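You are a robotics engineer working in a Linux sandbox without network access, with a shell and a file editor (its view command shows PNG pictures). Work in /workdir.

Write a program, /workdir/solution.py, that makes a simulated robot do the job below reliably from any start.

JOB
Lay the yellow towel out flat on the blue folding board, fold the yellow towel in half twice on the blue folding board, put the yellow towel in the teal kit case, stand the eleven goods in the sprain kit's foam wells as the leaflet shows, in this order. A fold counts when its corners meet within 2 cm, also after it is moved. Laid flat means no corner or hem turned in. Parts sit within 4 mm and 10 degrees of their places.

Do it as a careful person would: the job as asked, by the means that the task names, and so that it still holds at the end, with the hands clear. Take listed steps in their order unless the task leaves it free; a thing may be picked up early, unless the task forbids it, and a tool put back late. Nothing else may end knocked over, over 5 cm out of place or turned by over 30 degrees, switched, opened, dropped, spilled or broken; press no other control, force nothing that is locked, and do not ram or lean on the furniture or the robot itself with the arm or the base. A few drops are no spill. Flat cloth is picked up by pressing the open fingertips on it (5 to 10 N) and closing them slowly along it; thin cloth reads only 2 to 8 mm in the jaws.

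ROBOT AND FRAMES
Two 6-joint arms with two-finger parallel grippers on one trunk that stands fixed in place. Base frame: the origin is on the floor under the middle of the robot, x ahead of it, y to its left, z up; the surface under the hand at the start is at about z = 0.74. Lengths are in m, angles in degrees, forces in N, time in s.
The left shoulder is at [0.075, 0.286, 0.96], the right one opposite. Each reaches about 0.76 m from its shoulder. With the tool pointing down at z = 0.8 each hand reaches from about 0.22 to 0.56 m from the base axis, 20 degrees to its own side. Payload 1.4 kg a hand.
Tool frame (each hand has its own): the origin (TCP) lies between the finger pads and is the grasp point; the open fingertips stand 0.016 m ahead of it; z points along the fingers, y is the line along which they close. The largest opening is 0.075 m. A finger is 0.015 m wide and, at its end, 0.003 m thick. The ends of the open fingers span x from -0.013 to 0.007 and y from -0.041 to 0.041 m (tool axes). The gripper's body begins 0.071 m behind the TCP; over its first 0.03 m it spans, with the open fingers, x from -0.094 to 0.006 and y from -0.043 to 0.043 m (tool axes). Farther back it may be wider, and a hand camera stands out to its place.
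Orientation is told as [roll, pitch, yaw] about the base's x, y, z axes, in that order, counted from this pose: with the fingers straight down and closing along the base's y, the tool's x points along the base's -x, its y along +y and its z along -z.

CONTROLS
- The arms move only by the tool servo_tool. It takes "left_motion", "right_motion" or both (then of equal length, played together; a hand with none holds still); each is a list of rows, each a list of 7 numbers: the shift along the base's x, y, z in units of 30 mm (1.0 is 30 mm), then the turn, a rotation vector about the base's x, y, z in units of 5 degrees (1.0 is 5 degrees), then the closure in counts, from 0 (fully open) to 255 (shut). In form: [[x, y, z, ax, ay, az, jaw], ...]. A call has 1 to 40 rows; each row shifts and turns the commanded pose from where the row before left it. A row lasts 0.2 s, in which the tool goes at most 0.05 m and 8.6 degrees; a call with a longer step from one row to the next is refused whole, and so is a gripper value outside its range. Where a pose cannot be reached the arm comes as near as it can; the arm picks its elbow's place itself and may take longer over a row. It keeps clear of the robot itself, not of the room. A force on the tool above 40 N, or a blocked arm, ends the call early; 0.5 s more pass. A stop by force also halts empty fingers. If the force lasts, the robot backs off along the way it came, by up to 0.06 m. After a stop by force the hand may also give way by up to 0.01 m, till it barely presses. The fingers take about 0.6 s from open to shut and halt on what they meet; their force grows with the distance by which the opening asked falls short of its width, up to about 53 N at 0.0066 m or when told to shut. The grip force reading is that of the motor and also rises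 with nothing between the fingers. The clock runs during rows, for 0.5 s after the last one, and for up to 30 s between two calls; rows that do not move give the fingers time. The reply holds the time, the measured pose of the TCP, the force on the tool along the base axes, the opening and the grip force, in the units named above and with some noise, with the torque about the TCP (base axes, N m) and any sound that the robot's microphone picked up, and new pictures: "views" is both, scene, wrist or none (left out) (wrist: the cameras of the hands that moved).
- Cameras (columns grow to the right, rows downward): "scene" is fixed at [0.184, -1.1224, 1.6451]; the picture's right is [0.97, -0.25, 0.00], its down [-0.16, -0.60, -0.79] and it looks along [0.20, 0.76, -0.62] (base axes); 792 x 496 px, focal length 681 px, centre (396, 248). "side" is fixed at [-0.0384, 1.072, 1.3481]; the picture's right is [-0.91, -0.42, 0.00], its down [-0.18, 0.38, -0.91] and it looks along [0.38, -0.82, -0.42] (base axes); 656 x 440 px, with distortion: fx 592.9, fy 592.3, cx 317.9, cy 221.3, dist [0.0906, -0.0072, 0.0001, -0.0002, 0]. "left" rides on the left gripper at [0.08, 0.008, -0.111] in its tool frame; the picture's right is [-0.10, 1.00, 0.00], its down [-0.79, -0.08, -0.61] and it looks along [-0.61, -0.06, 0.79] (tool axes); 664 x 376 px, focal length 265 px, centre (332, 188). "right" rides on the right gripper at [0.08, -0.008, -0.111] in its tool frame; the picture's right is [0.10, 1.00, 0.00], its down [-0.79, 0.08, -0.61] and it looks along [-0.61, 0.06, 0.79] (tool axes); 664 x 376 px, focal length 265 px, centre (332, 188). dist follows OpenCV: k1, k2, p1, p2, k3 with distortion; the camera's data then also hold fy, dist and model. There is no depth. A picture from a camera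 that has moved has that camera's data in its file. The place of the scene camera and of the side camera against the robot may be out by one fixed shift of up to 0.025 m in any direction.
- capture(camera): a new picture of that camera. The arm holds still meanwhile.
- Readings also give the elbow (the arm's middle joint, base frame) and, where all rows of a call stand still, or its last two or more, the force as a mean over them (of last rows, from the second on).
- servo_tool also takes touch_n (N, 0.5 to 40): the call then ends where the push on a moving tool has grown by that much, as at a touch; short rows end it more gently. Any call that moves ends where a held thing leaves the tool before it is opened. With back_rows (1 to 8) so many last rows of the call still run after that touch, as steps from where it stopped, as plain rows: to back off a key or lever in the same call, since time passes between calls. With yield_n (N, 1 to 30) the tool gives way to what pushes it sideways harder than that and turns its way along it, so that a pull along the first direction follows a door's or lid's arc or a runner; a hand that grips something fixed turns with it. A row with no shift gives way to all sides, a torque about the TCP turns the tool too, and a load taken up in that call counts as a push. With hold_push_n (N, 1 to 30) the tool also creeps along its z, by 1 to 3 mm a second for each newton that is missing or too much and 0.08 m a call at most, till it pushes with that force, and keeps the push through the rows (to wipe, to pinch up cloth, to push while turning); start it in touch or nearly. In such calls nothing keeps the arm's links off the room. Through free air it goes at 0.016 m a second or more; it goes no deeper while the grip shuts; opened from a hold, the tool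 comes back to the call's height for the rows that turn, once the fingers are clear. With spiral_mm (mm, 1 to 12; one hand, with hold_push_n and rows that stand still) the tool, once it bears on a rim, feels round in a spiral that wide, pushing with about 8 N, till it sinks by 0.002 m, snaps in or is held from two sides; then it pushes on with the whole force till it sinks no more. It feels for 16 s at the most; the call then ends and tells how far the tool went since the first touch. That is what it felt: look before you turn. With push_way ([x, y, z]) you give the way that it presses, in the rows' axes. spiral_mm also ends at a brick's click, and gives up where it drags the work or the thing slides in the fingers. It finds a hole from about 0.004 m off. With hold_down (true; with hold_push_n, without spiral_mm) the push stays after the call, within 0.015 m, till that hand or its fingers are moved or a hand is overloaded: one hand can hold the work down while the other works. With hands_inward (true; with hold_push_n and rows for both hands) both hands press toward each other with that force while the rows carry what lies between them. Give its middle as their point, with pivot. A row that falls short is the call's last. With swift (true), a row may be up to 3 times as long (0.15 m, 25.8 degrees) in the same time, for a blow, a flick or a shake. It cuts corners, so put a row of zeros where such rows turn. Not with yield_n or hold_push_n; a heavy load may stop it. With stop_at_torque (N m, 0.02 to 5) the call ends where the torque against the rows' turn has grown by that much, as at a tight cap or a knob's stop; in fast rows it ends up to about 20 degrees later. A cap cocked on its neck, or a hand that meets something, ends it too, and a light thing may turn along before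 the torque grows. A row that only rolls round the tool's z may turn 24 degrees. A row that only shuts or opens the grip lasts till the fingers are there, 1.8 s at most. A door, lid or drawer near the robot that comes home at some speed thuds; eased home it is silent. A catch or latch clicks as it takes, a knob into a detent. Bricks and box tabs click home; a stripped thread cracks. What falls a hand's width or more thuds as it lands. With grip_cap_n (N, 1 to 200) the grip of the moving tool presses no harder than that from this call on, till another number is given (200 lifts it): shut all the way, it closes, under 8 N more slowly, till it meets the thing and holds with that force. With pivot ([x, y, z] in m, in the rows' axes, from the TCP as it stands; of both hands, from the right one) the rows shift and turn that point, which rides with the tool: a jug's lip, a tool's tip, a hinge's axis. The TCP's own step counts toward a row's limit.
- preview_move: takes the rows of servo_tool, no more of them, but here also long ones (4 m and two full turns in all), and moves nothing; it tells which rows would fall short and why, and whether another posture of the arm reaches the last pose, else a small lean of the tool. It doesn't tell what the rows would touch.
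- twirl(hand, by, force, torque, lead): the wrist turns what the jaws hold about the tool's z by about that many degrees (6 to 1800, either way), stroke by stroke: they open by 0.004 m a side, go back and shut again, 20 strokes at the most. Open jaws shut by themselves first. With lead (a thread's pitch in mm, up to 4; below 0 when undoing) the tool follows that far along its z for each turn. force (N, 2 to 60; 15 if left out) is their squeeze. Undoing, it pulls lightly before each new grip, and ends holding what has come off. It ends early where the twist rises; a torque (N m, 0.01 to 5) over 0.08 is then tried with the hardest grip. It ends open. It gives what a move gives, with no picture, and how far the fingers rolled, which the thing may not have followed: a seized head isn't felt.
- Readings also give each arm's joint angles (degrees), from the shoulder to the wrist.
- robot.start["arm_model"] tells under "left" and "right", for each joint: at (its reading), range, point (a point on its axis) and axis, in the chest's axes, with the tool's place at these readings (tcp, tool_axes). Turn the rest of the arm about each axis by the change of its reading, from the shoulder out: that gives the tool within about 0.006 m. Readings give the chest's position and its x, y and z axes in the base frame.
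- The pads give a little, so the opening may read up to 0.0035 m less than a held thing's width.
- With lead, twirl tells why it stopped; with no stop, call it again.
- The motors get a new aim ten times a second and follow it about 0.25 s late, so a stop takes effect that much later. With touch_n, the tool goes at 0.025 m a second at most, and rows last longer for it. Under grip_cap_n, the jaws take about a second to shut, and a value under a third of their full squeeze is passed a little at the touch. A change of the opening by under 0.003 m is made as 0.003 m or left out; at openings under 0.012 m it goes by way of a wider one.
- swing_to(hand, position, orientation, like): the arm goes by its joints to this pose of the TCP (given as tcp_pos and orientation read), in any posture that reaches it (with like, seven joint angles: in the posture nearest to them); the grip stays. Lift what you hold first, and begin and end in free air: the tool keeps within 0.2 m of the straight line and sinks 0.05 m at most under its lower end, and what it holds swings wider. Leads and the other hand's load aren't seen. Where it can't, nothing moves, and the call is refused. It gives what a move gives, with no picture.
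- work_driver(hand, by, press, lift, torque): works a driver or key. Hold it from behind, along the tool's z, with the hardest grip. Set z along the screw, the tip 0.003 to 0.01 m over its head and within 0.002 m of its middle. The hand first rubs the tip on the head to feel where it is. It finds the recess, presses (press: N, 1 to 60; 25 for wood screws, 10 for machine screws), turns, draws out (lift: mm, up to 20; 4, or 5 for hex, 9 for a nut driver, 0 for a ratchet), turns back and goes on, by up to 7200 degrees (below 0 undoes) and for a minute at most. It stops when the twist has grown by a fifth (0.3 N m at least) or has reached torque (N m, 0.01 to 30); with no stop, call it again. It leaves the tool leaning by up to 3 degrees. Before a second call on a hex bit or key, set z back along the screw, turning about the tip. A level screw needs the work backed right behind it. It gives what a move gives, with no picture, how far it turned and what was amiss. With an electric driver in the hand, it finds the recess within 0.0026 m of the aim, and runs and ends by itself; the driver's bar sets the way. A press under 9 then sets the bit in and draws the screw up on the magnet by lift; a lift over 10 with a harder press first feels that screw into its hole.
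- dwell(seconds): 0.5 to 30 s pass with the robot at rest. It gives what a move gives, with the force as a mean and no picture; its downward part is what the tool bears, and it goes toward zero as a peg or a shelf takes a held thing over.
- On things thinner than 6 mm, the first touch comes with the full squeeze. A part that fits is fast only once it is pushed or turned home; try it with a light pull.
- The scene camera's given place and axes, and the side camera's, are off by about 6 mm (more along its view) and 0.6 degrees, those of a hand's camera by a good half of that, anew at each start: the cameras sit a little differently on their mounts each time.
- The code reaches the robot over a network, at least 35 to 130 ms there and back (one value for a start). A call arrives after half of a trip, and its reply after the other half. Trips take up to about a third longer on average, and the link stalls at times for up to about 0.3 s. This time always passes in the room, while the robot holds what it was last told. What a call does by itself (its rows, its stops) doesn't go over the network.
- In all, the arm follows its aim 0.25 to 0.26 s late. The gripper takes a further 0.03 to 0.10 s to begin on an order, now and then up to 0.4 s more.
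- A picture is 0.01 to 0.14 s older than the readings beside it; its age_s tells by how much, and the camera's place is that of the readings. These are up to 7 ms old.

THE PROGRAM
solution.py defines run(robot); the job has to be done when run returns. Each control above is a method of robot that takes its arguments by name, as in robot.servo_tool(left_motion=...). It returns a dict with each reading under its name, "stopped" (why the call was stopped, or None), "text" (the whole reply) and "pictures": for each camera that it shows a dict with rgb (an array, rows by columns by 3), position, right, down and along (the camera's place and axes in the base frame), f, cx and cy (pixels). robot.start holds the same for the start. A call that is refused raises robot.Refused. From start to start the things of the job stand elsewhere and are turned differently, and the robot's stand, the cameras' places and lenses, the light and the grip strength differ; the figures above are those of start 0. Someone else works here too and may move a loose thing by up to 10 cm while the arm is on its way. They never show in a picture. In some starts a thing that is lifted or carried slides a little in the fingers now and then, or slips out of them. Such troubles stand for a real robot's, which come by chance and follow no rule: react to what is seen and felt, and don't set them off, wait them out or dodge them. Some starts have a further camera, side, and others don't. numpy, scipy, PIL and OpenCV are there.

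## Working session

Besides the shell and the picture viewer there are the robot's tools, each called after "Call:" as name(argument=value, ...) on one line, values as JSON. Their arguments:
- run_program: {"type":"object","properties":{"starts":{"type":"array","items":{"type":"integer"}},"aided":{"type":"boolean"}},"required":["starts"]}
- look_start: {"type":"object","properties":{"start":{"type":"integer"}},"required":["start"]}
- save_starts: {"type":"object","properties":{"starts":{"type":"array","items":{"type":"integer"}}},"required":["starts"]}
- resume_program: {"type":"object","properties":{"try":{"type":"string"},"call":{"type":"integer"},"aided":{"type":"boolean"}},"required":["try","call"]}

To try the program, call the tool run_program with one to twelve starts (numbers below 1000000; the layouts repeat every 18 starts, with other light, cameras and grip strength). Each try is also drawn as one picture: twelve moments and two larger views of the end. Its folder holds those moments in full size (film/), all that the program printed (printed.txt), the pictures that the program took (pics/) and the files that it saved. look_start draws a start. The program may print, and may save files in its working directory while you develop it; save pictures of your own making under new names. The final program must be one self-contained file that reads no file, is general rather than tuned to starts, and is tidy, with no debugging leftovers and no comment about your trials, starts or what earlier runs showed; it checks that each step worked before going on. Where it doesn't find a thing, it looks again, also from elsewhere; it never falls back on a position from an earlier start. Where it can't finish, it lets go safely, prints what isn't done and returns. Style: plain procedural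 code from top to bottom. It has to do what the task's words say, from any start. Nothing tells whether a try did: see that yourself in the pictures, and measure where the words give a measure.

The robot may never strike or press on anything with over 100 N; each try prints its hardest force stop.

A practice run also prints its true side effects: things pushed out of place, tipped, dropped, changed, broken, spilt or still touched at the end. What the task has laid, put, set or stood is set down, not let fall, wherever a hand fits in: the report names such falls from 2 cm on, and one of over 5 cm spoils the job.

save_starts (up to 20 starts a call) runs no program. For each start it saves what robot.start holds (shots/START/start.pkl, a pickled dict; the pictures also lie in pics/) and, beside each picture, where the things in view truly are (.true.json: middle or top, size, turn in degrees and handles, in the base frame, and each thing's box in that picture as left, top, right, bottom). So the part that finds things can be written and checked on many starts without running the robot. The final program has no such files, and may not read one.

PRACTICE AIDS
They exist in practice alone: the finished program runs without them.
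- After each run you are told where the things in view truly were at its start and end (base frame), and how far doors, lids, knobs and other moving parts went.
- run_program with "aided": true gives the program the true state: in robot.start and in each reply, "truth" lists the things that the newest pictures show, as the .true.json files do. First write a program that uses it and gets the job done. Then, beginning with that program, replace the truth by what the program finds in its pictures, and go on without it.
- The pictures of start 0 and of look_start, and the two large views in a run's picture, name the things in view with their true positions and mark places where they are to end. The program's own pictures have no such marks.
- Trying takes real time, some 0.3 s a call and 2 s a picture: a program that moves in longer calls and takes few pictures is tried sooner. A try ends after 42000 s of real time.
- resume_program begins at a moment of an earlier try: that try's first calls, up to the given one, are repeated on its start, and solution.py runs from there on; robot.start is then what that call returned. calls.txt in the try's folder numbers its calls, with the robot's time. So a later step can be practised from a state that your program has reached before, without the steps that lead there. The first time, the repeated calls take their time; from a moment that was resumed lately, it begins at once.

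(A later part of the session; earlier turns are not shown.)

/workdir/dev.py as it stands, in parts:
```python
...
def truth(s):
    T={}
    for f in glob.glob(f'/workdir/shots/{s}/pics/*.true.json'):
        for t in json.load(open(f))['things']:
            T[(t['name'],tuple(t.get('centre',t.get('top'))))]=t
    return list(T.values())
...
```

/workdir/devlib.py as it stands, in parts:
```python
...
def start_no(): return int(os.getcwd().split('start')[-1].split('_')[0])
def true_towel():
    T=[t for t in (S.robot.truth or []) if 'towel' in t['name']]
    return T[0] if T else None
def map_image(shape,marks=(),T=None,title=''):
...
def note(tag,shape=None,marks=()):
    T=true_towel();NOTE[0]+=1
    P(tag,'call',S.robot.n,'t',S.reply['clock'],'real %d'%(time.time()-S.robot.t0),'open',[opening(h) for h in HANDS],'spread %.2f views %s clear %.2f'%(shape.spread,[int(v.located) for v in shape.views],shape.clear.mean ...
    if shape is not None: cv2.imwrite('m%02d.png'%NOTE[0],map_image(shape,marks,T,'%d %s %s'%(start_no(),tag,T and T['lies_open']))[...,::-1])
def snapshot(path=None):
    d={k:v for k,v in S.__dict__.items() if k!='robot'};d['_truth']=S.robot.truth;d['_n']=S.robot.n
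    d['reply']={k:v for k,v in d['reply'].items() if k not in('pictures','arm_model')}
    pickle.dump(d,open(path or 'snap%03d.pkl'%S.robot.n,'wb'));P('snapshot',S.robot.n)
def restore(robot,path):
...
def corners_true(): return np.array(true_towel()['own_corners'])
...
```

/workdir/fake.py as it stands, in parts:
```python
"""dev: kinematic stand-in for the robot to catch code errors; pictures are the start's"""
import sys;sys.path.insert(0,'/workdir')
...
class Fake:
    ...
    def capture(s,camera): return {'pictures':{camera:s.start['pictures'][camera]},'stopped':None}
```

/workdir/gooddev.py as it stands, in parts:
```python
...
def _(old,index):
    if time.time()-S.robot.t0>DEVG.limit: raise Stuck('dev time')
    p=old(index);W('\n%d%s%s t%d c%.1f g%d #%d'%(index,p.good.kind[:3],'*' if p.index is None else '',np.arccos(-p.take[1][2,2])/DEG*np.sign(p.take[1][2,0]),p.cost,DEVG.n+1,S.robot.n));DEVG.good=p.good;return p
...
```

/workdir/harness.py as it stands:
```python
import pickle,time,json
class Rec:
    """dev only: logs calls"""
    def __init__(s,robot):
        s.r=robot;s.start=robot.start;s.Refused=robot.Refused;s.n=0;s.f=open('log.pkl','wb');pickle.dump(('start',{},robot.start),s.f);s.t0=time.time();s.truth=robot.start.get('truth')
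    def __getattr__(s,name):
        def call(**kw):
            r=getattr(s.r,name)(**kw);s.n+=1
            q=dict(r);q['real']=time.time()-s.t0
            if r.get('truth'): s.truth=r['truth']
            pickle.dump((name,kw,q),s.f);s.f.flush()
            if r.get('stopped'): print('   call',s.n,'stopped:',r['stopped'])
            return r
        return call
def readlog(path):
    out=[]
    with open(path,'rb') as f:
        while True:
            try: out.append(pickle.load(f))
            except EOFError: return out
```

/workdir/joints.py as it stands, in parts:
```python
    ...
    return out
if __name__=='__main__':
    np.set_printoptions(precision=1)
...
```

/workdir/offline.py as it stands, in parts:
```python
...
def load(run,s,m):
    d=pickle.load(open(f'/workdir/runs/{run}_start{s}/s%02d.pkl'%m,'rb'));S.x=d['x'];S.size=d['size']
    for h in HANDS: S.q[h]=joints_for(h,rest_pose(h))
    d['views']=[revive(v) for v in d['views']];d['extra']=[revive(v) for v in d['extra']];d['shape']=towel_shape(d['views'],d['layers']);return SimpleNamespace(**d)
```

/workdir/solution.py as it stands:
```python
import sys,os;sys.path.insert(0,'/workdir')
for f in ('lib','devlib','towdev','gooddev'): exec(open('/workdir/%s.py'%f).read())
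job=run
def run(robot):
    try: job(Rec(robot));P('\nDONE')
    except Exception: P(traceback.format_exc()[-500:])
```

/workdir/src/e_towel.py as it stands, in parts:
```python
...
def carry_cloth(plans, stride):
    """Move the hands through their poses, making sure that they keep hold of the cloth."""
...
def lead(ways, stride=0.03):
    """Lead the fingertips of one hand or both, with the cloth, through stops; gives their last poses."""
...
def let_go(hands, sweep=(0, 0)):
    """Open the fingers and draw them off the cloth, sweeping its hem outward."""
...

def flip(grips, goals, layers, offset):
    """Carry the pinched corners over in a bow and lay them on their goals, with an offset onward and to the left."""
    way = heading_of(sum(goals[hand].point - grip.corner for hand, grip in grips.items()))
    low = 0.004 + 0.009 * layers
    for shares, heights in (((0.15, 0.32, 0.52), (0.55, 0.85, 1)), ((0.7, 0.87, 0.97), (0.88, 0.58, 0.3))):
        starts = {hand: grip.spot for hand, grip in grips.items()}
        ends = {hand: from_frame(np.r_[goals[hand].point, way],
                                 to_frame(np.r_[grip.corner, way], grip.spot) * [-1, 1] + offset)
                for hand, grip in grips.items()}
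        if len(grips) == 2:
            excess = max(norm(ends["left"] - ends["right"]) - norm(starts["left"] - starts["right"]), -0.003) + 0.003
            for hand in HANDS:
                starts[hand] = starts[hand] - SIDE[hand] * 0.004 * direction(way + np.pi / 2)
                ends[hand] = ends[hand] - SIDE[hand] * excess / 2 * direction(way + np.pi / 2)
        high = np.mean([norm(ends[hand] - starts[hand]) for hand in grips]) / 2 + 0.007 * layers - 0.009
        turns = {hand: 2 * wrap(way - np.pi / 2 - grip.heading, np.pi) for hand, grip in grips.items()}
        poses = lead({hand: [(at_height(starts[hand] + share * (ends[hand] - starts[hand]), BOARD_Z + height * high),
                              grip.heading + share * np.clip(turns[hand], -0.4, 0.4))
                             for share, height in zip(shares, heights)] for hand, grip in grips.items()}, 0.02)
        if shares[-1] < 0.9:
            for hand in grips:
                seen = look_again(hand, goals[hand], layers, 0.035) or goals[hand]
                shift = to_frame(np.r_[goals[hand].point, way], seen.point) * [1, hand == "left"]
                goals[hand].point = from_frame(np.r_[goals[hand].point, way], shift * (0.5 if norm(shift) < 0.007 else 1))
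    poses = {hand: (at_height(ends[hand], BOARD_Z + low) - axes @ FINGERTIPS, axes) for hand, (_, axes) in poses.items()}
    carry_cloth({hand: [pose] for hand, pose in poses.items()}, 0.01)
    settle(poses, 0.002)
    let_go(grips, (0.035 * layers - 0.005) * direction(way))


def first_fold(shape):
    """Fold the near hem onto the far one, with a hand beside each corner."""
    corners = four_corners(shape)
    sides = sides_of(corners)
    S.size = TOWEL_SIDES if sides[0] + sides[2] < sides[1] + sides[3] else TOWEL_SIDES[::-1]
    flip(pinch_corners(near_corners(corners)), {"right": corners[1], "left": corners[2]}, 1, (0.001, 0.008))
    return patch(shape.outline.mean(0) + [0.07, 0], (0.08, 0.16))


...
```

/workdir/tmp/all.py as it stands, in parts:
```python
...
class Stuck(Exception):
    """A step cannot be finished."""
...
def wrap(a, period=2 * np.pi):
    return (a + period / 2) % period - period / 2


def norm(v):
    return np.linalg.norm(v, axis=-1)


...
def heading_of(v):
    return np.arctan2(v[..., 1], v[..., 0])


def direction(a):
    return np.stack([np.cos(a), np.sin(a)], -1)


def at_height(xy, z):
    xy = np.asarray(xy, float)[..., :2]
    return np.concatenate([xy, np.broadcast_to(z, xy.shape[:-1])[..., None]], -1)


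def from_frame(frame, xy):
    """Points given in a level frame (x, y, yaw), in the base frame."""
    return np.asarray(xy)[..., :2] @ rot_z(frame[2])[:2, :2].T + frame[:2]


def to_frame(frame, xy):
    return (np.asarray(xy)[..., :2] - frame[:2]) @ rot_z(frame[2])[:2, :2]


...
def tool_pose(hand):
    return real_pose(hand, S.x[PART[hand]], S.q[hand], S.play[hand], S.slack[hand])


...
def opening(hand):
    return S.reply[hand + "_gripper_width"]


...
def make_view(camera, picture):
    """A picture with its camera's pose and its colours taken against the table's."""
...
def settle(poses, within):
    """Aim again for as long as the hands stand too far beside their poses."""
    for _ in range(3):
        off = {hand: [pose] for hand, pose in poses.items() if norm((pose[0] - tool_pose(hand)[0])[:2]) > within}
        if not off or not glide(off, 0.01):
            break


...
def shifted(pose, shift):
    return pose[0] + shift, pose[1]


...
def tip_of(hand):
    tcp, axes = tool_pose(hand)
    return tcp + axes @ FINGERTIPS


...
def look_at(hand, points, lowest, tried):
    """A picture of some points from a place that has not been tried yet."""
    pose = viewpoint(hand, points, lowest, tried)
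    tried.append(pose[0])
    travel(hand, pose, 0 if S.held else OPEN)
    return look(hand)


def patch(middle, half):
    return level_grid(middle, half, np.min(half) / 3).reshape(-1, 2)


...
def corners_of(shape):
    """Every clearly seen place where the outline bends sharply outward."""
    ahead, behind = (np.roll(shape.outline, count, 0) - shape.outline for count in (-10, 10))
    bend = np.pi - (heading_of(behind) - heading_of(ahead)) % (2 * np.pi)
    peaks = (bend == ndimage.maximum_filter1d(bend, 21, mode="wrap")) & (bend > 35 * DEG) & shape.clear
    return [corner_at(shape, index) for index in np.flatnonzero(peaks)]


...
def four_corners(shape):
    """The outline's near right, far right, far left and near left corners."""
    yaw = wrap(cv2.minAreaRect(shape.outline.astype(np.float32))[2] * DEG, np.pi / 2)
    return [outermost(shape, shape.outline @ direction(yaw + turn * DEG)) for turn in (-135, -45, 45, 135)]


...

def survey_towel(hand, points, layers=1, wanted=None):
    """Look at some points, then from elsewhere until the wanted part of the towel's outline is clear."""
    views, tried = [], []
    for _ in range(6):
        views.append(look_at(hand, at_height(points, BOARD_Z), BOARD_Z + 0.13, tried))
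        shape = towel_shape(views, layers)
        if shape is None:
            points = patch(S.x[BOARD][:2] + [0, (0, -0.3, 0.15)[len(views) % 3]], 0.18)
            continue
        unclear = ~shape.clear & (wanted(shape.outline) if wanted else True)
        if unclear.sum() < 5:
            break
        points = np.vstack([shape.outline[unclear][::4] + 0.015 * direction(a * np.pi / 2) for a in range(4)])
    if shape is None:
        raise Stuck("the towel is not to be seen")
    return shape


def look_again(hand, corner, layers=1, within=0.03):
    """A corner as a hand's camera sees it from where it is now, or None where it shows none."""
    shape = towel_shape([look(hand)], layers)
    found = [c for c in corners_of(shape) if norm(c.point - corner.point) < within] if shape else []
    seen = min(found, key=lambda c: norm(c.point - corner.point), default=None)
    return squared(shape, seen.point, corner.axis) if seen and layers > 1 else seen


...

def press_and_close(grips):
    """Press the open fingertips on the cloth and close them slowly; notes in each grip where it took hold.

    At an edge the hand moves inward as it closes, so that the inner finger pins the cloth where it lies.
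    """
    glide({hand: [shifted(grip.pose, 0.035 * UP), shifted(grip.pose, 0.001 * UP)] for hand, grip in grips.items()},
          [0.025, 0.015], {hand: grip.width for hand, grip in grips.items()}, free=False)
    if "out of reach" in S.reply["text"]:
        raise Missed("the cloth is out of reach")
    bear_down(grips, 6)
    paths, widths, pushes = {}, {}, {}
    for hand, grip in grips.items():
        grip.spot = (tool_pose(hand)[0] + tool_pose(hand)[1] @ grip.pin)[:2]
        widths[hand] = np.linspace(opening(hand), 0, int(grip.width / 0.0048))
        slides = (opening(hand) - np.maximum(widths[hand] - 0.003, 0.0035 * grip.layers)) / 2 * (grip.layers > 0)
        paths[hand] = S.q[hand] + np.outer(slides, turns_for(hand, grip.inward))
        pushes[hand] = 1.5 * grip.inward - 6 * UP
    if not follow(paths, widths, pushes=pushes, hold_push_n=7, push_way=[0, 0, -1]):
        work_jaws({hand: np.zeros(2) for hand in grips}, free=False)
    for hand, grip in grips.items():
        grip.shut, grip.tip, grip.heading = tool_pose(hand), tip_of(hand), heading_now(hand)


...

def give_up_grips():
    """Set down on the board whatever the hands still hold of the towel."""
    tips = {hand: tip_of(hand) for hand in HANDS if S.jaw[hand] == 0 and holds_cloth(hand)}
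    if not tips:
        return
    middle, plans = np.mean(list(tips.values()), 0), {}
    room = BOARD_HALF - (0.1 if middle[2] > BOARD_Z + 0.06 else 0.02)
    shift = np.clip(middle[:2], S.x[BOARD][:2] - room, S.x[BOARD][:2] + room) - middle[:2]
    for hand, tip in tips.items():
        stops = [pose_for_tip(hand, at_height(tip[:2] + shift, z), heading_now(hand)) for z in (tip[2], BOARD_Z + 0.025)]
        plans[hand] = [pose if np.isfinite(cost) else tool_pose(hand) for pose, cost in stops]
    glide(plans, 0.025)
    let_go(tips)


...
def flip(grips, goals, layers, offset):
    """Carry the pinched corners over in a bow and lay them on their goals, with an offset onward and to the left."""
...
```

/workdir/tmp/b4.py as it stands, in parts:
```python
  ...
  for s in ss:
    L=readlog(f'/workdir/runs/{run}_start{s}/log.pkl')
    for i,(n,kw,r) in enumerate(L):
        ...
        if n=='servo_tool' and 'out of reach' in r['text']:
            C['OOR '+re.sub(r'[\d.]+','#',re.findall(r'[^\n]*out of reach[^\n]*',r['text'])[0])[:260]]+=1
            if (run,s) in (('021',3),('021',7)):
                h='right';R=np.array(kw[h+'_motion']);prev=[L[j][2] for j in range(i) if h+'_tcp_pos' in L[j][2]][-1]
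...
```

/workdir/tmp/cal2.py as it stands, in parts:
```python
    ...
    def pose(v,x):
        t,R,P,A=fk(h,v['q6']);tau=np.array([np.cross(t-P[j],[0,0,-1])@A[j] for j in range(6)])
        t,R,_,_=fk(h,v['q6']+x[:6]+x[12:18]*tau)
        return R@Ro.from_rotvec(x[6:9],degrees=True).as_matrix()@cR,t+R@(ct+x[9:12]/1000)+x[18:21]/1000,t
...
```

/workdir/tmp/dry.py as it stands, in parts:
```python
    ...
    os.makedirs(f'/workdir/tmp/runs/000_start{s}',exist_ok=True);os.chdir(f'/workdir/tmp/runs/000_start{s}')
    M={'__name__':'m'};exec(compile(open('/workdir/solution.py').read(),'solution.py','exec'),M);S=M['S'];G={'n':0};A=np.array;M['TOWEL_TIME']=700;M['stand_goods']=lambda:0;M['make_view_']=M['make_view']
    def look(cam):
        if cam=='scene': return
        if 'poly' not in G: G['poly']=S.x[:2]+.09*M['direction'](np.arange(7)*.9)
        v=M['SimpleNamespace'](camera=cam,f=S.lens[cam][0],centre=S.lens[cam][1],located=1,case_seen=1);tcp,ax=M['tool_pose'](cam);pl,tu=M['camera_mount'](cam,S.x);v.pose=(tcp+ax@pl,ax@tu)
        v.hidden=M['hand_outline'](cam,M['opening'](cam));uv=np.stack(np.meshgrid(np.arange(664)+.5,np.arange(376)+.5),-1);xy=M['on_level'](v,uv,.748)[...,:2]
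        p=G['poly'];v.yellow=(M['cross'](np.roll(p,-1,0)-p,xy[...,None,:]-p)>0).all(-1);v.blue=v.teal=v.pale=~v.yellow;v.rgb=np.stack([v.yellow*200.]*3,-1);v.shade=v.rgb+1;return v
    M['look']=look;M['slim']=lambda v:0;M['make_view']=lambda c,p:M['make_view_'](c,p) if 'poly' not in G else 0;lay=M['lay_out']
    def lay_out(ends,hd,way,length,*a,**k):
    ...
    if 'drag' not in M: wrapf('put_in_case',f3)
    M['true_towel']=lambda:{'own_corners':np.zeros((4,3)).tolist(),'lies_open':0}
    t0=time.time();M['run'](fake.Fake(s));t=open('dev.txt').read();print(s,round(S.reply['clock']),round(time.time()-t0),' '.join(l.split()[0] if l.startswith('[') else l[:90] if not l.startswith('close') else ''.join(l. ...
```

```bash
cd /workdir
cat > tmp/p1.py <<'E'
import sys,re,glob,numpy as np,pickle
sys.path.insert(0,'/workdir')
run=sys.argv[1]
f=lambda v:'(%s)'%','.join('%d'%x for x in np.round(v))
for d in sorted(glob.glob(f'/workdir/runs/{run}_start*'),key=lambda s:int(s.split('start')[-1])):
    L=[l.strip() for l in open(d+'/dev.txt')];s=d.split('start')[-1]
    i=[k for k,l in enumerate(L) if l.startswith('flip 1')][0]
    g=eval(L[i][7:].replace('array',''))
    j=max(k for k in range(i) if L[k].startswith('before'))
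    B=np.array(eval(L[j][7:]));A=np.array(eval([l for l in L[j:i] if l.startswith('after')][0][6:]))
    o=[]
    for h,c,sp,goal in g:
        n=np.linalg.norm(B[:,:2]-c,axis=1).argmin();m=np.linalg.norm(B[:,:2]-goal,axis=1).argmin()
        o.append(f'{h} seen{f(c-B[n,:2])} goal{f(goal-B[m,:2])} spot{f(sp)} far moved{f(A[m,:2]-B[m,:2])}')
    print(s,' | '.join(o),'|',*[l[6:] for l in L[j:i] if l.startswith('close')],'|',L[i-1][5:])
E
python tmp/p1.py 025; grep -h "^close" runs/025_start*/dev.txt | grep -o "[lr] [0-9.]* t[0-9]* s[-0-9]*,[-0-9]* z[-0-9]*" | tr '\n' ';'
```

```text
12 r seen(2,1) goal(2,1) spot(29,16) far moved(0,-1) | l seen(0,-1) goal(-3,1) spot(27,-19) far moved(-2,3) | r 3.9 t9 s-1,0 z1 l 2.7 t5 s2,-1 z2 | r 3.9 d[ 16 239] l 2.7 d[ 11 246]
14 r seen(1,4) goal(3,1) spot(30,9) far moved(-4,-4) | l seen(1,1) goal(-1,2) spot(27,-15) far moved(-3,1) | r 3.8 t9 s0,1 z3 l 4.0 t7 s-2,1 z0 | r 3.8 d[ 11 257] l 4.0 d[ 15 256]
15 r seen(2,1) goal(-3,3) spot(30,9) far moved(-10,-7) | l seen(0,1) goal(-5,7) spot(26,-23) far moved(1,-3) | r 4.9 t9 s-6,-1 z4 l 6.4 t7 s0,-1 z0 | r 4.9 d[ 12 241] l 2.6 d[ 25 248]
16 r seen(1,0) goal(9,1) spot(25,11) far moved(-1,-3) | l seen(1,2) goal(0,2) spot(27,-12) far moved(1,0) | r 4.6 t9 s0,2 z2 l 4.9 t9 s-1,0 z0 | r 4.6 d[ 12 245] l 2.4 d[ 20 248]
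17 r seen(1,5) goal(-1,3) spot(33,10) far moved(-5,-2) | l seen(0,2) goal(3,2) spot(26,-23) far moved(-5,3) | r 5.1 t23 s-3,2 z0 l 6.5 t9 s-4,0 z0 | r 5.1 d[ 15 249] l 5.4 d[ 12 252]
19 r seen(0,2) goal(3,2) spot(32,12) far moved(-5,-3) | l seen(2,2) goal(0,2) spot(28,-18) far moved(-5,2) | r 4.0 t9 s-1,0 z1 l 3.7 t9 s-3,0 z0 | r 3.7 d[ 18 242] l 3.7 d[ 13 246]
23 r seen(0,3) goal(-2,-1) spot(30,9) far moved(-6,-1) | l seen(0,-3) goal(-4,0) spot(25,-23) far moved(-6,2) | r 3.8 t9 s-5,-2 z1 l 3.8 t5 s-6,0 z0 | r 3.8 d[ 12 254] l 3.2 d[ 14 251]
24 r seen(0,7) goal(7,0) spot(32,5) far moved(-6,-5) | l seen(-1,4) goal(-3,2) spot(25,-21) far moved(-4,1) | r 4.5 t11 s-2,0 z4 l 4.8 t9 s-5,1 z0 | r 4.5 d[ 15 258] l 3.5 d[ 21 257]
27 r seen(2,4) goal(3,1) spot(29,10) far moved(-4,-4) | l seen(4,1) goal(3,2) spot(27,-21) far moved(-3,1) | r 3.8 t9 s-3,0 z2 l 2.4 t7 s0,2 z0 | r 3.8 d[ 14 242] l 2.4 d[ 27 245]
28 r seen(3,4) goal(2,-1) spot(31,9) far moved(-4,-1) | l seen(4,0) goal(5,2) spot(28,-19) far moved(-9,2) | r 5.0 t23 s0,3 z2 l 2.5 t9 s-3,0 z0 | r 4.8 d[ 14 243] l 2.5 d[ 22 238]
29 r seen(2,5) goal(0,4) spot(28,11) far moved(-5,-2) | l seen(2,0) goal(-3,6) spot(26,-20) far moved(-5,3) | r 4.3 t9 s-5,1 z3 l 4.3 t9 s-3,0 z0 | r 4.3 d[ 17 248] l 4.7 d[ 12 252]
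31 r seen(1,2) goal(0,1) spot(30,20) far moved(1,-2) | l seen(1,2) goal(-2,1) spot(26,-15) far moved(-1,1) | r 4.0 t9 s-1,0 z2 l 3.2 t9 s-1,1 z0 | r 4.0 d[ 17 238] l 3.1 d[ 19 252]
l 5.1 t7 s-18,0 z3;r 5.1 t20 s-4,0 z1;l 5.5 t9 s-7,0 z1;r 3.9 t9 s-1,0 z1;l 2.7 t5 s2,-1 z2;l 4.2 t10 s-18,0 z1;r 3.6 t37 s0,-7 z4;l 5.4 t9 s-7,0 z1;l 0.0 t17 s-12,0 z2;l 2.6 t17 s-14,0 z3;r 5.4 t35 s-1,6 z3;l 6.0 t7 s-5,3 z0;r 4.2 t11 s-3,0 z2;l 2.8 t7 s-4,0 z0;r 3.8 t9 s0,1 z3;l 4.0 t7 s-2,1 z0;l 4.1 t7 s-18,0 z1;r 3.8 t35 s-3,-9 z5;l 4.1 t9 s-4,-2 z0;r 7.8 t23 s-2,1 z8;l 5.2 t20 s0,-4 z1;r 4.3 t11 s-2,0 z6;l 3.8 t18 s0,-6 z1;r 4.6 t45 s-5,-14 z2;l 4.6 t30 s-14,-1 z2;r 4.9 t9 s-6,-1 z4;l 6.4 t7 s0,-1 z0;l 6.6 t7 s-18,0 z1;r 7.3 t27 s4,7 z6;l 3.2 t20 s0,10 z4;r 3.2 t50 s-2,12 z4;l 2.8 t40 s-8,5 z0;r 4.6 t9 s0,2 z2;l 4.9 t9 s-1,0 z0;l 8.5 t7 s-21,0 z3;l 2.4 t9 s-7,-1 z0;r 3.7 t15 s-6,4 z2;l 5.1 t9 s-6,0 z1;r 2.4 t32 s1,4 z0;l 4.4 t9 s-1,1 z0;r 6.5 t23 s0,5 z0;l 6.5 t9 s0,0 z2;r 3.7 t27 s0,5 z0;l 3.7 t9 s-2,1 z0;r 5.1 t23 s-3,2 z0;l 6.5 t9 s-4,0 z0;l 7.3 t7 s-15,0 z4;r 4.5 t15 s1,2 z3;l 5.3 t9 s-7,0 z3;l 3.7 t7 s-14,0 z3;l 2.5 t7 s-18,0 z1;l 4.0 t7 s-13,0 z5;r 4.0 t9 s0,0 z1;l 3.7 t9 s-9,0 z1;r 4.0 t9 s0,2 z1;l 2.7 t9 s-4,0 z0;r 4.0 t9 s-1,0 z1;l 3.7 t9 s-3,0 z0;l 7.5 t7 s-17,-1 z2;r 3.8 t20 s-1,-4 z1;l 4.9 t5 s-6,-1 z2;r 3.5 t42 s-11,-6 z1;l 3.5 t9 s-7,3 z1;r 3.5 t42 s-6,-10 z0;l 4.1 t37 s-15,-1 z0;r 3.8 t9 s-5,-2 z1;l 3.8 t5 s-6,0 z0;l 4.2 t7 s-20,0 z2;r 3.8 t32 s1,6 z3;l 4.5 t7 s-8,0 z0;r 3.8 t13 s5,3 z7;l 2.6 t7 s0,-2 z2;r 4.5 t11 s-2,0 z4;l 4.8 t9 s-5,1 z0;l 7.7 t7 s-20,0 z4;r 5.9 t37 s-2,-2 z1;l 5.3 t13 s0,3 z4;r 4.9 t13 s-2,-1 z1;l 7.0 t9 s-5,2 z0;r 3.8 t9 s-3,0 z2;l 2.4 t7 s0,2 z0;l 7.6 t7 s-19,0 z3;l 3.4 t9 s-7,0 z0;r 7.1 t40 s0,-15 z1;l 6.5 t9 s-10,0 z0;r 6.1 t40 s1,4 z0;l 3.8 t9 s0,2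 z0;r 5.0 t23 s0,3 z2;l 2.5 t9 s-3,0 z0;l 7.2 t7 s-16,0 z0;r 4.3 t37 s0,-8 z4;l 5.0 t13 s-8,-2 z0;r 4.3 t9 s-5,1 z3;l 4.3 t9 s-3,0 z0;l 5.8 t7 s-18,0 z1;r 3.8 t27 s1,-7 z2;l 3.8 t18 s-9,-1 z0;r 4.0 t9 s-1,0 z2;l 3.2 t9 s-1,1 z0;
```

```bash
cd /workdir; grep -h -o "^\[L1 m[0-9]* c[0-9]* t[0-9]* r[0-9]*" runs/025_start19/dev.txt runs/025_start17/dev.txt runs/025_start12/dev.txt | tr '\n' ' '; ls -la --time-style=full-iso runs/025_start{12,19}/{solution.py,log.pkl,film.png}; cat fake.py | head -60
cat > towdev.py <<'E'
# dev wrappers for the towel: log every survey / pinch / miss with the truth. Logging never raises.
import re,contextlib
LIMIT=[85*60]
@contextlib.contextmanager
def safe():
    try: yield
    except Exception: P('DEVERR',traceback.format_exc()[-300:].replace('\n',' '))
def slim(v): return dict(camera=v.camera,rgb=v.rgb.astype(np.uint8),pose=v.pose,f=v.f,centre=v.centre,hidden=v.hidden>0,located=getattr(v,'located',0),gain=(cv2.GaussianBlur(v.rgb,(0,0),.7)[100,300]+2)/v.shade[100,300])
def xygap():
    C=corners_true();D=norm((C[:,None]-C)[...,:2])*1000;return np.sort(D[np.triu_indices(4,1)]).round().astype(int)
def CT(): return ((corners_true()-[0,0,.746])*1000).round().astype(int).tolist()
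def wrapper(name):
    def deco(f):
        old=globals()[name];globals()[name]=lambda *a,**k:f(old,*a,**k)
    return deco
DEV=SimpleNamespace(stage=-1,n=0,flip=None,mid=[])
@wrapper('survey_towel')
def _(old,hand,points,layers=1,wanted=None):
    if wanted is None and layers==1 and time.time()-S.robot.t0>LIMIT[0]: raise Stuck('dev time')
    shape=old(hand,points,layers,wanted)
    with safe():
        T=true_towel();NOTE[0]+=1;tag=('tail' if hand=='right' else 'apex') if wanted else 'bay' if layers==4 and shape.outline[:,1].mean()<S.x[BOARD][1]-.2 else 'L%d'%layers
        r=cv2.minAreaRect(shape.outline.astype(np.float32))
        P('\n[%s m%d c%d t%d r%d sp%.2f/%s v%s]'%(tag,NOTE[0],S.robot.n,S.reply['clock'],(time.time()-S.robot.t0)/60,shape.spread,T['lies_open'],''.join(str(int(v.located)) for v in shape.views)),*((xygap()[[1,5]],CT(),np.round(r[1],3)) if layers>1 else ()))
        cv2.imwrite('m%02d.png'%NOTE[0],map_image(shape,[c.point for c in corners_of(shape) if c.clean],T,'%d.%d %s %s'%(start_no(),NOTE[0],tag,T['lies_open']))[...,::-1])
        if wanted is None:
            extra=[]
            if layers>1 and shape.spread<.6 and DEV.__dict__.get('extras',True):
                for i in (2,1)[:1+(layers==2)]:
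                    c=four_corners(shape)[i].point
                    with safe(): extra.append(slim(look_at('left',at_height(patch(c,.04),BOARD_Z+.015),BOARD_Z+.085,[])))
            pickle.dump(dict(views=[slim(v) for v in shape.views],extra=extra,T=T,x=S.x,layers=layers,size=getattr(S,'size',None)),open('s%02d.pkl'%NOTE[0],'wb'));snapshot('snap%03d.pkl'%S.robot.n) if layers>1 or shape.spread>.94 else 0
    return shape
@wrapper('press_and_close')
def _(old,grips):
    old(grips)
    with safe(): P('close',*['%s %.1f t%d s%d,%d z%d'%(h[0],opening(h)*1000,np.arccos(-g.pose[1][2,2])/DEG,*to_frame(np.r_[g.spot,heading_of(g.inward)],g.tip)*1000,(g.tip[2]-BOARD_Z)*1000) for h,g in grips.items()])
@wrapper('pinch')
def _(old,grips):
    with safe(): P('before',CT())
    old(grips)
    with safe(): S.robot.capture(camera='scene');P('after',CT());P('held',*['%s %.1f d%s'%(h[0],opening(h)*1000,np.sort((norm(corners_true()-tip_of(h))*1000).round().astype(int))[:2]) for h in grips])
@wrapper('give_up_grips')
def _(old):
    DEV.flip=None
    with safe():
        if sys.exc_info()[1]: P('MISSED',sys.exc_info()[1],(S.reply['stopped'] or '')[:70],re.findall(r'out of reach[^\n]*',S.reply['text'])[:1],[opening(h) for h in HANDS])
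    old()
@wrapper('flip')
def _(old,grips,goals,layers,offset):
    with safe(): P('flip',layers,[(h[0],(g.corner*1000).round(),((g.spot-g.corner)*1000).round(),(goals[h].point*1000).round()) for h,g in grips.items()])
    DEV.flip=goals;DEV.mid=[];old(grips,goals,layers,offset);P('mid',DEV.mid)
@wrapper('let_go')
def _(old,hands,sweep=(0,0)):
    if DEV.flip:
        with safe(): vs=[slim(make_view(c,S.robot.capture(camera=c)['pictures'][c])) for c in ['scene',*hands]];pickle.dump(dict(views=vs,T=true_towel(),x=S.x,tools={h:tool_pose(h) for h in HANDS}),open('e%02d.pkl'%NOTE[0],'wb'))
        with safe(): P('end',[(h[0],(tip_of(h)*1000).round(),(DEV.flip[h].point*1000).round()) for h in hands if h in DEV.flip],CT())
        DEV.flip=None
    old(hands,sweep)
@wrapper('look_again')
def _(old,hand,corner,layers=1,within=.03):
    r=old(hand,corner,layers,within)
    with safe():
        if DEV.flip: DEV.mid.append((hand[0],r and (r.point*1000).round().tolist(),CT()))
    return r
E
cat > tmp/replay.py <<'E'
# replay a logged try through solution.py (same source); stops when the log ends
import sys,os,shutil;sys.path.insert(0,'/workdir')
from harness import readlog
class End(BaseException): pass
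class Replay:
    class Refused(Exception): pass
    def __init__(s,L): s.L=L;s.start=L[0][2];s.i=0
    def __getattr__(s,name):
        def call(**kw):
            s.i+=1
            if s.i>=len(s.L):
                if name=='capture': raise RuntimeError('log ended')
                raise End()
            assert s.L[s.i][0]==name,(s.i,name,s.L[s.i][0]);return s.L[s.i][2]
        return call
def replay(run,s,hook=None):
    L=readlog(f'/workdir/runs/{run}_start{s}/log.pkl');d=f'/workdir/tmp/runs/9{run[1:]}_start{s}';os.makedirs(d,exist_ok=True);os.chdir(d)
    M={'__name__':'m'};exec(compile(open('/workdir/solution.py').read(),'solution.py','exec'),M)
    if hook: hook(M)
    try: M['run'](Replay(L))
    except End: pass
    os.remove('log.pkl');return M
if __name__=='__main__':
    for s in sys.argv[2:]: replay(sys.argv[1],s)
E
(python tmp/replay.py 025 12 31 14 15 16 17 & python tmp/replay.py 025 19 24 23 27 28 29; wait); tail -qn 2 tmp/runs/925_start*/dev.txt | cut -c1-200
```

```text
[L1 m1 c5 t9 r0 [L1 m4 c50 t117 r20 [L1 m6 c79 t176 r29 [L1 m7 c93 t203 r31 [L1 m10 c134 t308 r49 [L1 m11 c153 t355 r55 [L1 m1 c5 t8 r0 [L1 m3 c33 t66 r9 [L1 m6 c71 t161 r24 [L1 m7 c88 t209 r29 [L1 m8 c105 t257 r34 [L1 m9 c122 t307 r39 [L1 m1 c5 t9 r0 [L1 m4 c50 t129 r19 -rw-r--r-- 1 agent agent  1592962 1970-01-01 00:00:00.000000000 +0000 runs/025_start12/film.png
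-rw-r--r-- 1 agent agent 21717124 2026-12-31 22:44:45.221614156 +0000 runs/025_start12/log.pkl
-rw-r--r-- 1 agent agent      244 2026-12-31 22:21:02.162414823 +0000 runs/025_start12/solution.py
-rw-r--r-- 1 agent agent  1665684 1970-01-01 00:00:00.000000000 +0000 runs/025_start19/film.png
-rw-r--r-- 1 agent agent 47223424 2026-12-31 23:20:26.613517988 +0000 runs/025_start19/log.pkl
-rw-r--r-- 1 agent agent      244 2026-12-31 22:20:11.010402526 +0000 runs/025_start19/solution.py
"""dev: kinematic stand-in for the robot to catch code errors; pictures are the start's"""
import sys;sys.path.insert(0,'/workdir')
import pickle,numpy as np
from scipy.spatial.transform import Rotation as Ro
THICK=[.003]
class Fake:
    Refused=RuntimeError
    def __init__(s,n): s.start=pickle.load(open(f'/workdir/shots/{n}/start.pkl','rb'));s.r=dict(s.start);s.r['stopped']=None
    def servo_tool(s,**kw):
        r=dict(s.r);r['pictures']={};r['text']=''
        for h in('left','right'):
            for row in kw.get(h+'_motion',[]):
                r[h+'_tcp_pos']=list(np.array(r[h+'_tcp_pos'])+np.array(row[:3])*.03)
                r[h+'_orientation']=list((Ro.from_rotvec(np.array(row[3:6])*5,degrees=True)*Ro.from_euler('xyz',r[h+'_orientation'],degrees=True)).as_euler('xyz',degrees=True))
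                r[h+'_gripper_width']=max(THICK[0],.075*(1-row[6]/255))
        for h in('left','right'):
            if h+'_motion' in kw and 'hold_push_n' in kw: r[h+'_tcp_pos'][2]+=.02
        r['clock']+=.5+.2*len(kw.get('left_motion') or kw['right_motion']);s.r=r;return r
    def capture(s,camera): return {'pictures':{camera:s.start['pictures'][camera]},'stopped':None}
   call 87 stopped: stopped in row 19 (left hand): the held thing left the tool; the commanded pose is now the measured one
DEVERR File "<string>", line 56, in _   File "/workdir/harness.py", line 8, in call     r=getattr(s.r,name)(**kw);s.n+=1   File "/workdir/tmp/replay.py", line 12, in call     if name=='capture': raise
end [('r', array([547.,  89., 760.]), array([577.,  68.])), ('l', array([536., 327., 760.]), array([560., 341.]))] [[540, 78, 20], [574, 67, 3], [565, 339, 3], [535, 330, 22]]
DEVERR File "<string>", line 56, in _   File "/workdir/harness.py", line 8, in call     r=getattr(s.r,name)(**kw);s.n+=1   File "/workdir/tmp/replay.py", line 12, in call     if name=='capture': raise
end [('r', array([546., 132., 759.]), array([577., 116.])), ('l', array([543., 378., 761.]), array([568., 387.]))] [[574, 119, 6], [545, 125, 12], [543, 392, 23], [569, 386, 6]]
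DEVERR File "<string>", line 56, in _   File "/workdir/harness.py", line 8, in call     r=getattr(s.r,name)(**kw);s.n+=1   File "/workdir/tmp/replay.py", line 12, in call     if name=='capture': raise
end [('r', array([485., 135., 758.]), array([513., 120.])), ('l', array([512., 394., 760.]), array([533., 407.]))] [[541, 400, 4], [516, 113, 4], [482, 129, 13], [508, 402, 34]]
DEVERR File "<string>", line 56, in _   File "/workdir/harness.py", line 8, in call     r=getattr(s.r,name)(**kw);s.n+=1   File "/workdir/tmp/replay.py", line 12, in call     if name=='capture': raise
end [('r', array([545.,  91., 757.]), array([574.,  80.])), ('l', array([504., 351., 760.]), array([527., 363.]))] [[543, 80, 16], [502, 367, 25], [524, 363, 8], [569, 76, 3]]
DEVERR File "<string>", line 56, in _   File "/workdir/harness.py", line 8, in call     r=getattr(s.r,name)(**kw);s.n+=1   File "/workdir/tmp/replay.py", line 12, in call     if name=='capture': raise
end [('r', array([528., 195., 760.]), array([558., 173.])), ('l', array([545., 434., 762.]), array([571., 446.]))] [[525, 184, 8], [551, 172, 5], [569, 445, 4], [546, 446, 16]]
DEVERR File "<string>", line 56, in _   File "/workdir/harness.py", line 8, in call     r=getattr(s.r,name)(**kw);s.n+=1   File "/workdir/tmp/replay.py", line 12, in call     if name=='capture': raise
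end [('r', array([500.,  99., 758.]), array([530.,  78.])), ('l', array([502., 358., 760.]), array([528., 369.]))] [[528, 370, 5], [519, 73, 9], [498, 85, 13], [501, 372, 14]]
DEVERR File "<string>", line 56, in _   File "/workdir/harness.py", line 8, in call     r=getattr(s.r,name)(**kw);s.n+=1   File "/workdir/tmp/replay.py", line 12, in call     if name=='capture': raise
end [('r', array([525.,  28., 758.]), array([554.,   7.])), ('l', array([538., 267., 760.]), array([563., 282.]))] [[522, 20, 13], [561, 12, 4], [559, 284, 3], [538, 281, 15]]
DEVERR File "<string>", line 56, in _   File "/workdir/harness.py", line 8, in call     r=getattr(s.r,name)(**kw);s.n+=1   File "/workdir/tmp/replay.py", line 12, in call     if name=='capture': raise
end [('r', array([546., 123., 759.]), array([575., 109.])), ('l', array([561., 367., 762.]), array([584., 378.]))] [[568, 103, 9], [543, 113, 10], [560, 384, 28], [584, 378, 3]]
DEVERR File "<string>", line 56, in _   File "/workdir/harness.py", line 8, in call     r=getattr(s.r,name)(**kw);s.n+=1   File "/workdir/tmp/replay.py", line 12, in call     if name=='capture': raise
end [('r', array([524., 144., 759.]), array([554., 130.])), ('l', array([516., 406., 759.]), array([540., 423.]))] [[509, 422, 36], [520, 138, 11], [549, 130, 6], [544, 423, 4]]
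DEVERR File "<string>", line 56, in _   File "/workdir/harness.py", line 8, in call     r=getattr(s.r,name)(**kw);s.n+=1   File "/workdir/tmp/replay.py", line 12, in call     if name=='capture': raise
end [('r', array([531., 196., 764.]), array([561., 176.])), ('l', array([525., 461., 760.]), array([551., 474.]))] [[522, 476, 29], [529, 187, 16], [555, 176, 4], [547, 473, 11]]
DEVERR File "<string>", line 56, in _   File "/workdir/harness.py", line 8, in call     r=getattr(s.r,name)(**kw);s.n+=1   File "/workdir/tmp/replay.py", line 12, in call     if name=='capture': raise
end [('r', array([508., 138., 761.]), array([535., 117.])), ('l', array([503., 376., 758.]), array([528., 392.]))] [[506, 130, 14], [531, 114, 3], [528, 389, 3], [501, 386, 12]]
DEVERR File "<string>", line 56, in _   File "/workdir/harness.py", line 8, in call     r=getattr(s.r,name)(**kw);s.n+=1   File "/workdir/tmp/replay.py", line 12, in call     if name=='capture': raise
end [('r', array([551.,  94., 762.]), array([581.,  72.])), ('l', array([531., 350., 759.]), array([553., 362.]))] [[583, 69, 3], [559, 360, 3], [530, 365, 17], [548, 82, 16]]
```

```bash
cd /workdir; python - <<'E'
s=open('towdev.py').read()
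s=s.replace("        DEV.flip=None\n    old(hands,sweep)","        P('mid',DEV.mid);DEV.flip=None\n    old(hands,sweep)").replace(";old(grips,goals,layers,offset);P('mid',DEV.mid)",";old(grips,goals,layers,offset)")
s=s.replace("""def _(old,hand,corner,layers=1,within=.03):
    r=old(hand,corner,layers,within)""","""def _(old,hand,corner,layers=1,within=.03):
    r=old(hand,corner,layers,within)
    with safe():
        if DEV.flip: pickle.dump(dict(view=slim(DEV.view),T=true_towel(),x=S.x,goal=corner.point,tool=tool_pose(hand)),open('k%02d%s%d.pkl'%(NOTE[0],hand[0],len(DEV.mid)),'wb'))""")
s+="""@wrapper('look')
def _(old,camera):
    DEV.view=old(camera);return DEV.view
"""
open('towdev.py','w').write(s)
E
(python tmp/replay.py 025 12 31 14 15 16 17 & python tmp/replay.py 025 19 24 23 27 28 29; wait) >/dev/null
cat > tmp/p2.py <<'E'
import sys,re,glob,numpy as np,pickle
f=lambda v:'(%s)'%','.join('%d'%x for x in np.round(v))
for d in sorted(glob.glob(sys.argv[1]+'_start*'),key=lambda s:int(s.split('start')[-1])):
    L=[l.strip() for l in open(d+'/dev.txt') if not l.startswith('DEVERR')];s=d.split('start')[-1]
    for i in [k for k,l in enumerate(L) if l.startswith('flip 1') and L[k+1].startswith('end')]:
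        g=eval(L[i][7:].replace('array',''))
        j=max(k for k in range(i) if L[k].startswith('before'))
        B=np.array(eval(L[j][7:]));A=np.array(eval([l for l in L[j:i] if l.startswith('after')][0][6:]))
        e,ct=L[i+1][4:].split(')] ');e=eval(e.replace('array','')+')]');E=np.array(eval(ct));mid=eval(L[i+2][4:])
        nx=[x for x in L[i:] if x.startswith('[L')];C=np.array(eval(re.search(r'\[\[.*\]\]',nx[0])[0])) if nx and '[[' in nx[0] else None
        o=[]
        for (h,c,sp,goal),(_,tip,g2) in zip(g,e):
            m=np.linalg.norm(B[:,:2]-goal,axis=1).argmin();n=np.linalg.norm(B[:,:2]-c,axis=1).argmin();mm=[x for x in mid if x[0]==h];M=np.array(mm[0][2])
            o.append(f'{h} goal{f(goal-B[m,:2])} pinch{f(A[m,:2]-B[m,:2])} up{f(M[m,:2]-A[m,:2])} look{"".join(f(x[1]-np.array(x[2])[m,:2]) if x[1] else "None" for x in mm)} down{f(E[m,:2]-M[m,:2])} err{f(np.array(g2)-E[m,:2])}'+(f' rel{f(C[m,:2]-E[m,:2])} TOP{f(C[n]-C[m])}' if C is not None else ''))
        print(s,' | '.join(o))
E
python tmp/p2.py tmp/runs/925
```

```text
12 r goal(2,1) pinch(0,-1) up(0,0) look(1,5) down(-1,1) err(3,1) | l goal(-3,1) pinch(-2,3) up(0,0) look(-1,2) down(4,-2) err(-5,2)
14 r goal(3,1) pinch(-4,-4) up(0,0) look(5,17) down(4,8) err(3,-3) | l goal(-1,2) pinch(-3,1) up(1,0) look(1,-2) down(2,-2) err(-1,1)
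15 r goal(-3,3) pinch(-10,-7) up(-1,0) look(-1,-1) down(2,3) err(-3,7) | l goal(-5,7) pinch(1,-3) up(2,0) look(-3,5) down(5,-2) err(-8,7)
16 r goal(9,1) pinch(-1,-3) up(0,0) look(7,6) down(4,0) err(5,4) | l goal(0,2) pinch(1,0) up(0,0) look(0,0) down(-3,1) err(3,0)
17 r goal(-1,3) pinch(-5,-2) up(-1,0) lookNone down(-2,4) err(7,1) | l goal(3,2) pinch(-5,3) up(1,-1) look(0,3) down(1,0) err(2,1)
19 r goal(3,2) pinch(-5,-3) up(0,0) look(3,2) down(-6,0) err(11,5) | l goal(0,2) pinch(-5,2) up(1,0) look(0,-2) down(2,0) err(0,-1)
23 r goal(-2,-1) pinch(-6,-1) up(0,0) look(-1,1) down(8,5) err(-7,-5) | l goal(-4,0) pinch(-6,2) up(-1,0) look(-2,0) down(-3,1) err(4,-2)
24 r goal(7,0) pinch(-6,-5) up(0,0) look(3,11) down(-4,0) err(7,6) | l goal(-3,2) pinch(-4,1) up(0,0) look(0,1) down(0,1) err(0,0)
27 r goal(3,1) pinch(-4,-4) up(0,0) look(5,8) down(1,4) err(5,0) | l goal(3,2) pinch(-3,1) up(0,0) look(3,2) down(9,1) err(-4,0)
28 r goal(2,-1) pinch(-4,-1) up(-2,0) look(3,26) down(0,0) err(6,0) | l goal(5,2) pinch(-9,2) up(2,0) look(6,4) down(5,1) err(4,1)
29 r goal(0,4) pinch(-5,-2) up(0,0) look(2,16) down(0,3) err(4,3) | l goal(-3,6) pinch(-5,3) up(1,0) look(-1,3) down(0,0) err(0,3)
31 r goal(0,1) pinch(1,-2) up(0,0) look(0,1) down(1,0) err(-2,3) | l goal(-2,1) pinch(-1,1) up(0,0) look(0,-1) down(6,-2) err(-6,2)
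```

```bash
cd /workdir; python - <<'E'
p='src/e_towel.py';s=open(p).read()
a=s.index("def flip(");b=s.index("def first_fold(")
s=s[:a]+'''def bow(grips, goals, layers, offset, shares, heights):
    """Lead pinched corners along part of the bow over to their goals; gives the hands' last poses."""
    way = heading_of(sum(goals[hand].point - grip.corner for hand, grip in grips.items()))
    starts = {hand: grip.spot for hand, grip in grips.items()}
    ends = {hand: from_frame(np.r_[goals[hand].point, way],
                             to_frame(np.r_[grip.corner, way], grip.spot) * [-1, 1] + offset)
            for hand, grip in grips.items()}
    if len(grips) == 2:
        excess = max(norm(ends["left"] - ends["right"]) - norm(starts["left"] - starts["right"]) + 0.003, 0)
        for hand in HANDS:
            starts[hand] = starts[hand] - SIDE[hand] * 0.004 * direction(way + np.pi / 2)
            ends[hand] = ends[hand] - SIDE[hand] * excess / 2 * direction(way + np.pi / 2)
    high = np.mean([norm(ends[hand] - starts[hand]) for hand in grips]) / 2 + 0.007 * layers - 0.009
    ways = {}
    for hand, grip in grips.items():
        turn = np.clip(2 * wrap(way - np.pi / 2 - grip.heading, np.pi), -0.4, 0.4)
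        ways[hand] = [(at_height(starts[hand] + share * (ends[hand] - starts[hand]),
                                 BOARD_Z + max(height * high, 0.016 + 0.009 * layers)), grip.heading + share * turn)
                      for share, height in zip(shares, heights)]
    return lead(ways, 0.02)


def flip(grips, goals, layers, offset):
    """Carry the pinched corners over and lay them on their goals, with an offset onward and to the left."""
    way = heading_of(sum(goals[hand].point - grip.corner for hand, grip in grips.items()))
    bow(grips, goals, layers, offset, (0.15, 0.32, 0.52), (0.55, 0.85, 1))
    for hand, goal in goals.items():
        frame = np.r_[goal.point, way]
        shift = to_frame(frame, (look_again(hand, goal, layers, 0.035) or goal).point) * [1, hand == "left"]
        goal.point = from_frame(frame, shift * (0.75 if norm(shift) < 0.008 else 1))
    poses = bow(grips, goals, layers, offset, (0.7, 0.87, 0.96, 1), (0.88, 0.58, 0.36, 0))
    settle(poses, 0.002)
    carry_cloth({hand: [shifted(pose, -0.011 * UP)] for hand, pose in poses.items()}, 0.006)
    let_go(grips, (0.035 * layers - 0.005) * direction(way))


'''+s[b:]
open(p,'w').write(s)
s=open('tmp/dry.py').read()
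s=s.replace("M['slim']=lambda v:0;M['make_view']=lambda c,p:M['make_view_'](c,p) if 'poly' not in G else 0;","")
s=s.replace("if l.startswith(('[','MISSED','DONE','close'))","if l.startswith(('[','MISSED','DONE','close','DEVERR'))")
s=s.replace("v.shade=v.rgb+1;return v","v.shade=v.rgb+1;M['DEV'].view=v;return v")
open('tmp/dry.py','w').write(s)
E
timeout 500 python tmp/dry.py 0 1 13; cat tmp/dryg.py; tail -n 22 tmp/runs/000_start0/dev.txt | cut -c1-200
```

```text
0 249 10 [L1 t7 [tail t9 [apex t9 [L1 t9t9 [L1 t9t9 [L2 t23 [L4 t13 [bay DONE 
1 244 8 [L1 t7 [tail t9 [apex t5 [L1 t9t5 [L1 t9t5 [L2 t16 [L4 t13 [bay DONE 
13 246 8 [L1 t7 [tail t9 [apex t9 [L1 t9t7 [L1 t9t7 [L2 t18 [L4 t13 [bay DONE 
import sys,os,numpy as np,cv2,time;sys.path.insert(0,'/workdir')
import fake,dev
from types import SimpleNamespace
for s in map(int,sys.argv[1:]):
    os.makedirs(f'/workdir/tmp/runs/000_start{s}',exist_ok=True);os.chdir(f'/workdir/tmp/runs/000_start{s}')
    M={'__name__':'m'};exec(compile(open('/workdir/solution.py').read(),'solution.py','exec'),M);S=M['S']
    f=fake.Fake(s);T=f.start['truth']=dev.truth(s);rng=np.random.default_rng(s)
    M['locate']=lambda v:setattr(v,'located',1) or setattr(v,'case_seen',rng.random()<.9)
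    G=[SimpleNamespace(kind=k,foot=np.array(t['centre'])-M['GOODS'][k][1]/2*M['UP'],axes=M['rot_z']((t['yaw']+90)*M['DEG']),well=None,shifted=False,match=.8,distance=.2) for t in T for k in [t['name'].split()[-1]] if k in M['GOODS']]
    real=M['see_goods']
    def see(view,fallen=()):
        keep=[SimpleNamespace(**vars(g)) for g in S.goods];old=S.goods;S.goods=keep
        if rng.random()<.1: real(view,fallen)
        S.goods=old+[g for g in G if not any(g is h for h in old) and rng.random()<.7]
    M['see_goods']=see
    fg=M['fit_good']
    def fit(good,views,*a):
        if rng.random()<.1: fg(good,views,*a)
        return SimpleNamespace(kind=good.kind,foot=good.foot+rng.normal(size=3)*.001,axes=good.axes,shown=.9,match=.8 if rng.random()<.8 else .1)
    M['fit_good']=fit
    tk=M['take']
    def take(p): fake.THICK[0]=float(M['width_of'](p.good.kind,p.take));tk(p)
    M['take']=take
    M['rows_for'].__globals__['JOINT_FRICTION'][:]=1e-6
    t0=time.time();M['run'](f);print(open('dev.txt').read()[-2500:],time.time()-t0)

[L2 m6 c70 t173 r0 sp0.46/0 v11] [0 0] [[0, 0, -746], [0, 0, -746], [0, 0, -746], [0, 0, -746]] [0.127 0.289]
snapshot 72
before [[0, 0, -746], [0, 0, -746], [0, 0, -746], [0, 0, -746]]
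close l 14.0 t23 s10,13 z-21
after [[0, 0, -746], [0, 0, -746], [0, 0, -746], [0, 0, -746]]
held l 14.0 d[921 921]
flip 2 [('l', array([544.,  16.]), array([-74.,  59.]), array([543., 304.]))]
end [('l', array([465., 242., 756.]), array([544., 304.]))] [[0, 0, -746], [0, 0, -746], [0, 0, -746], [0, 0, -746]]
mid [('l', [545.0, 303.0], [[0, 0, -746], [0, 0, -746], [0, 0, -746], [0, 0, -746]])]

[L4 m7 c88 t205 r0 sp0.21/0 v11] [0 0] [[0, 0, -746], [0, 0, -746], [0, 0, -746], [0, 0, -746]] [0.123 0.133]
snapshot 89
before [[0, 0, -746], [0, 0, -746], [0, 0, -746], [0, 0, -746]]
close l 14.0 t13 s2,7 z-13
after [[0, 0, -746], [0, 0, -746], [0, 0, -746], [0, 0, -746]]
held l 14.0 d[943 943]

[bay m8 c101 t239 r0 sp0.19/0 v1] [0 0] [[0, 0, -746], [0, 0, -746], [0, 0, -746], [0, 0, -746]] [0.115 0.135]
snapshot 102

DONE
```

```bash
cd /workdir; sed -i "s/    t0=time.time();M\['run'\](f)/    M['pack_towel']=lambda:0;t0=time.time();M['run'](f)/" tmp/dryg.py; timeout 550 python tmp/dryg.py 12 31 2>&1 | cut -c1-220 | tail -n 32
```

```text
0ban t-27 c0.7 g3 #7 see [5,2,0]0/0 w42 |11 ? |11 ? in =>  ok  ? t34 r0 
1ban t-25 c0.6 g7 #22 see [5,2,0]0/0 w42 |11 ? |11 ? in =>  ok  ? t58 r0 
2jar t-14 c0.2 g11 #37 see [5,2,0]0/0 w39 |11 ? |11 ? in =>  ok  ? t82 r0 
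3can t-22 c0.5 g15 #52 see [5,2,0]0/0 w35 |11 ? |11 ? in =>  ok  ? t106 r0 
4rol t-19 c0.6 g19 #67 see [5,2,0]0/0 w42 |11 ? |11 ? in =>  ok  ? t130 r0 
5rol t-14 c0.5 g23 #82 see [5,2,0]0/0 w42 |11 ? |11 ? in =>  ok  ? t158 r0 
6box t-19 c0.8 g27 #97 see [5,2,0]0/0 w22 |11 ? |11 ? in =>  ok  ? t181 r0 
7via t-14 c0.3 g31 #112 see [5,2,0]0/0 w16 |11 ? |10 ? in =>  ok +2 ? t211 r0 
8via t-12 c0.2 g37 #131 see [5,2,0]0/0 w16 |10 ? |11 ? |11 ? in =>  ok  ? t248 r0 
9via t-14 c0.2 g42 #151 see [5,2,0]0/0 w16 |11 ? |11 ? in =>  ok  ? t269 r0 
10via t-29 c1.0 g46 #166 see [5,2,0]0/0 w16 |11 ? |10 ? in =>  ok  ? t293 r0 => via ok +1 ? t300 r0 
DONE
 21.87435269355774
Traceback (most recent call last):
  File "/workdir/tmp/dryg.py", line 7, in <module>
    f=fake.Fake(s);T=f.start['truth']=dev.truth(s);rng=np.random.default_rng(s)
  File "/workdir/fake.py", line 8, in __init__
    def __init__(s,n): s.start=pickle.load(open(f'/workdir/shots/{n}/start.pkl','rb'));s.r=dict(s.start);s.r['stopped']=None
                                           ~~~~^^^^^^^^^^^^^^^^^^^^^^^^^^^^^^^^^^^^^^
FileNotFoundError: [Errno 2] No such file or directory: '/workdir/shots/31/start.pkl'
```

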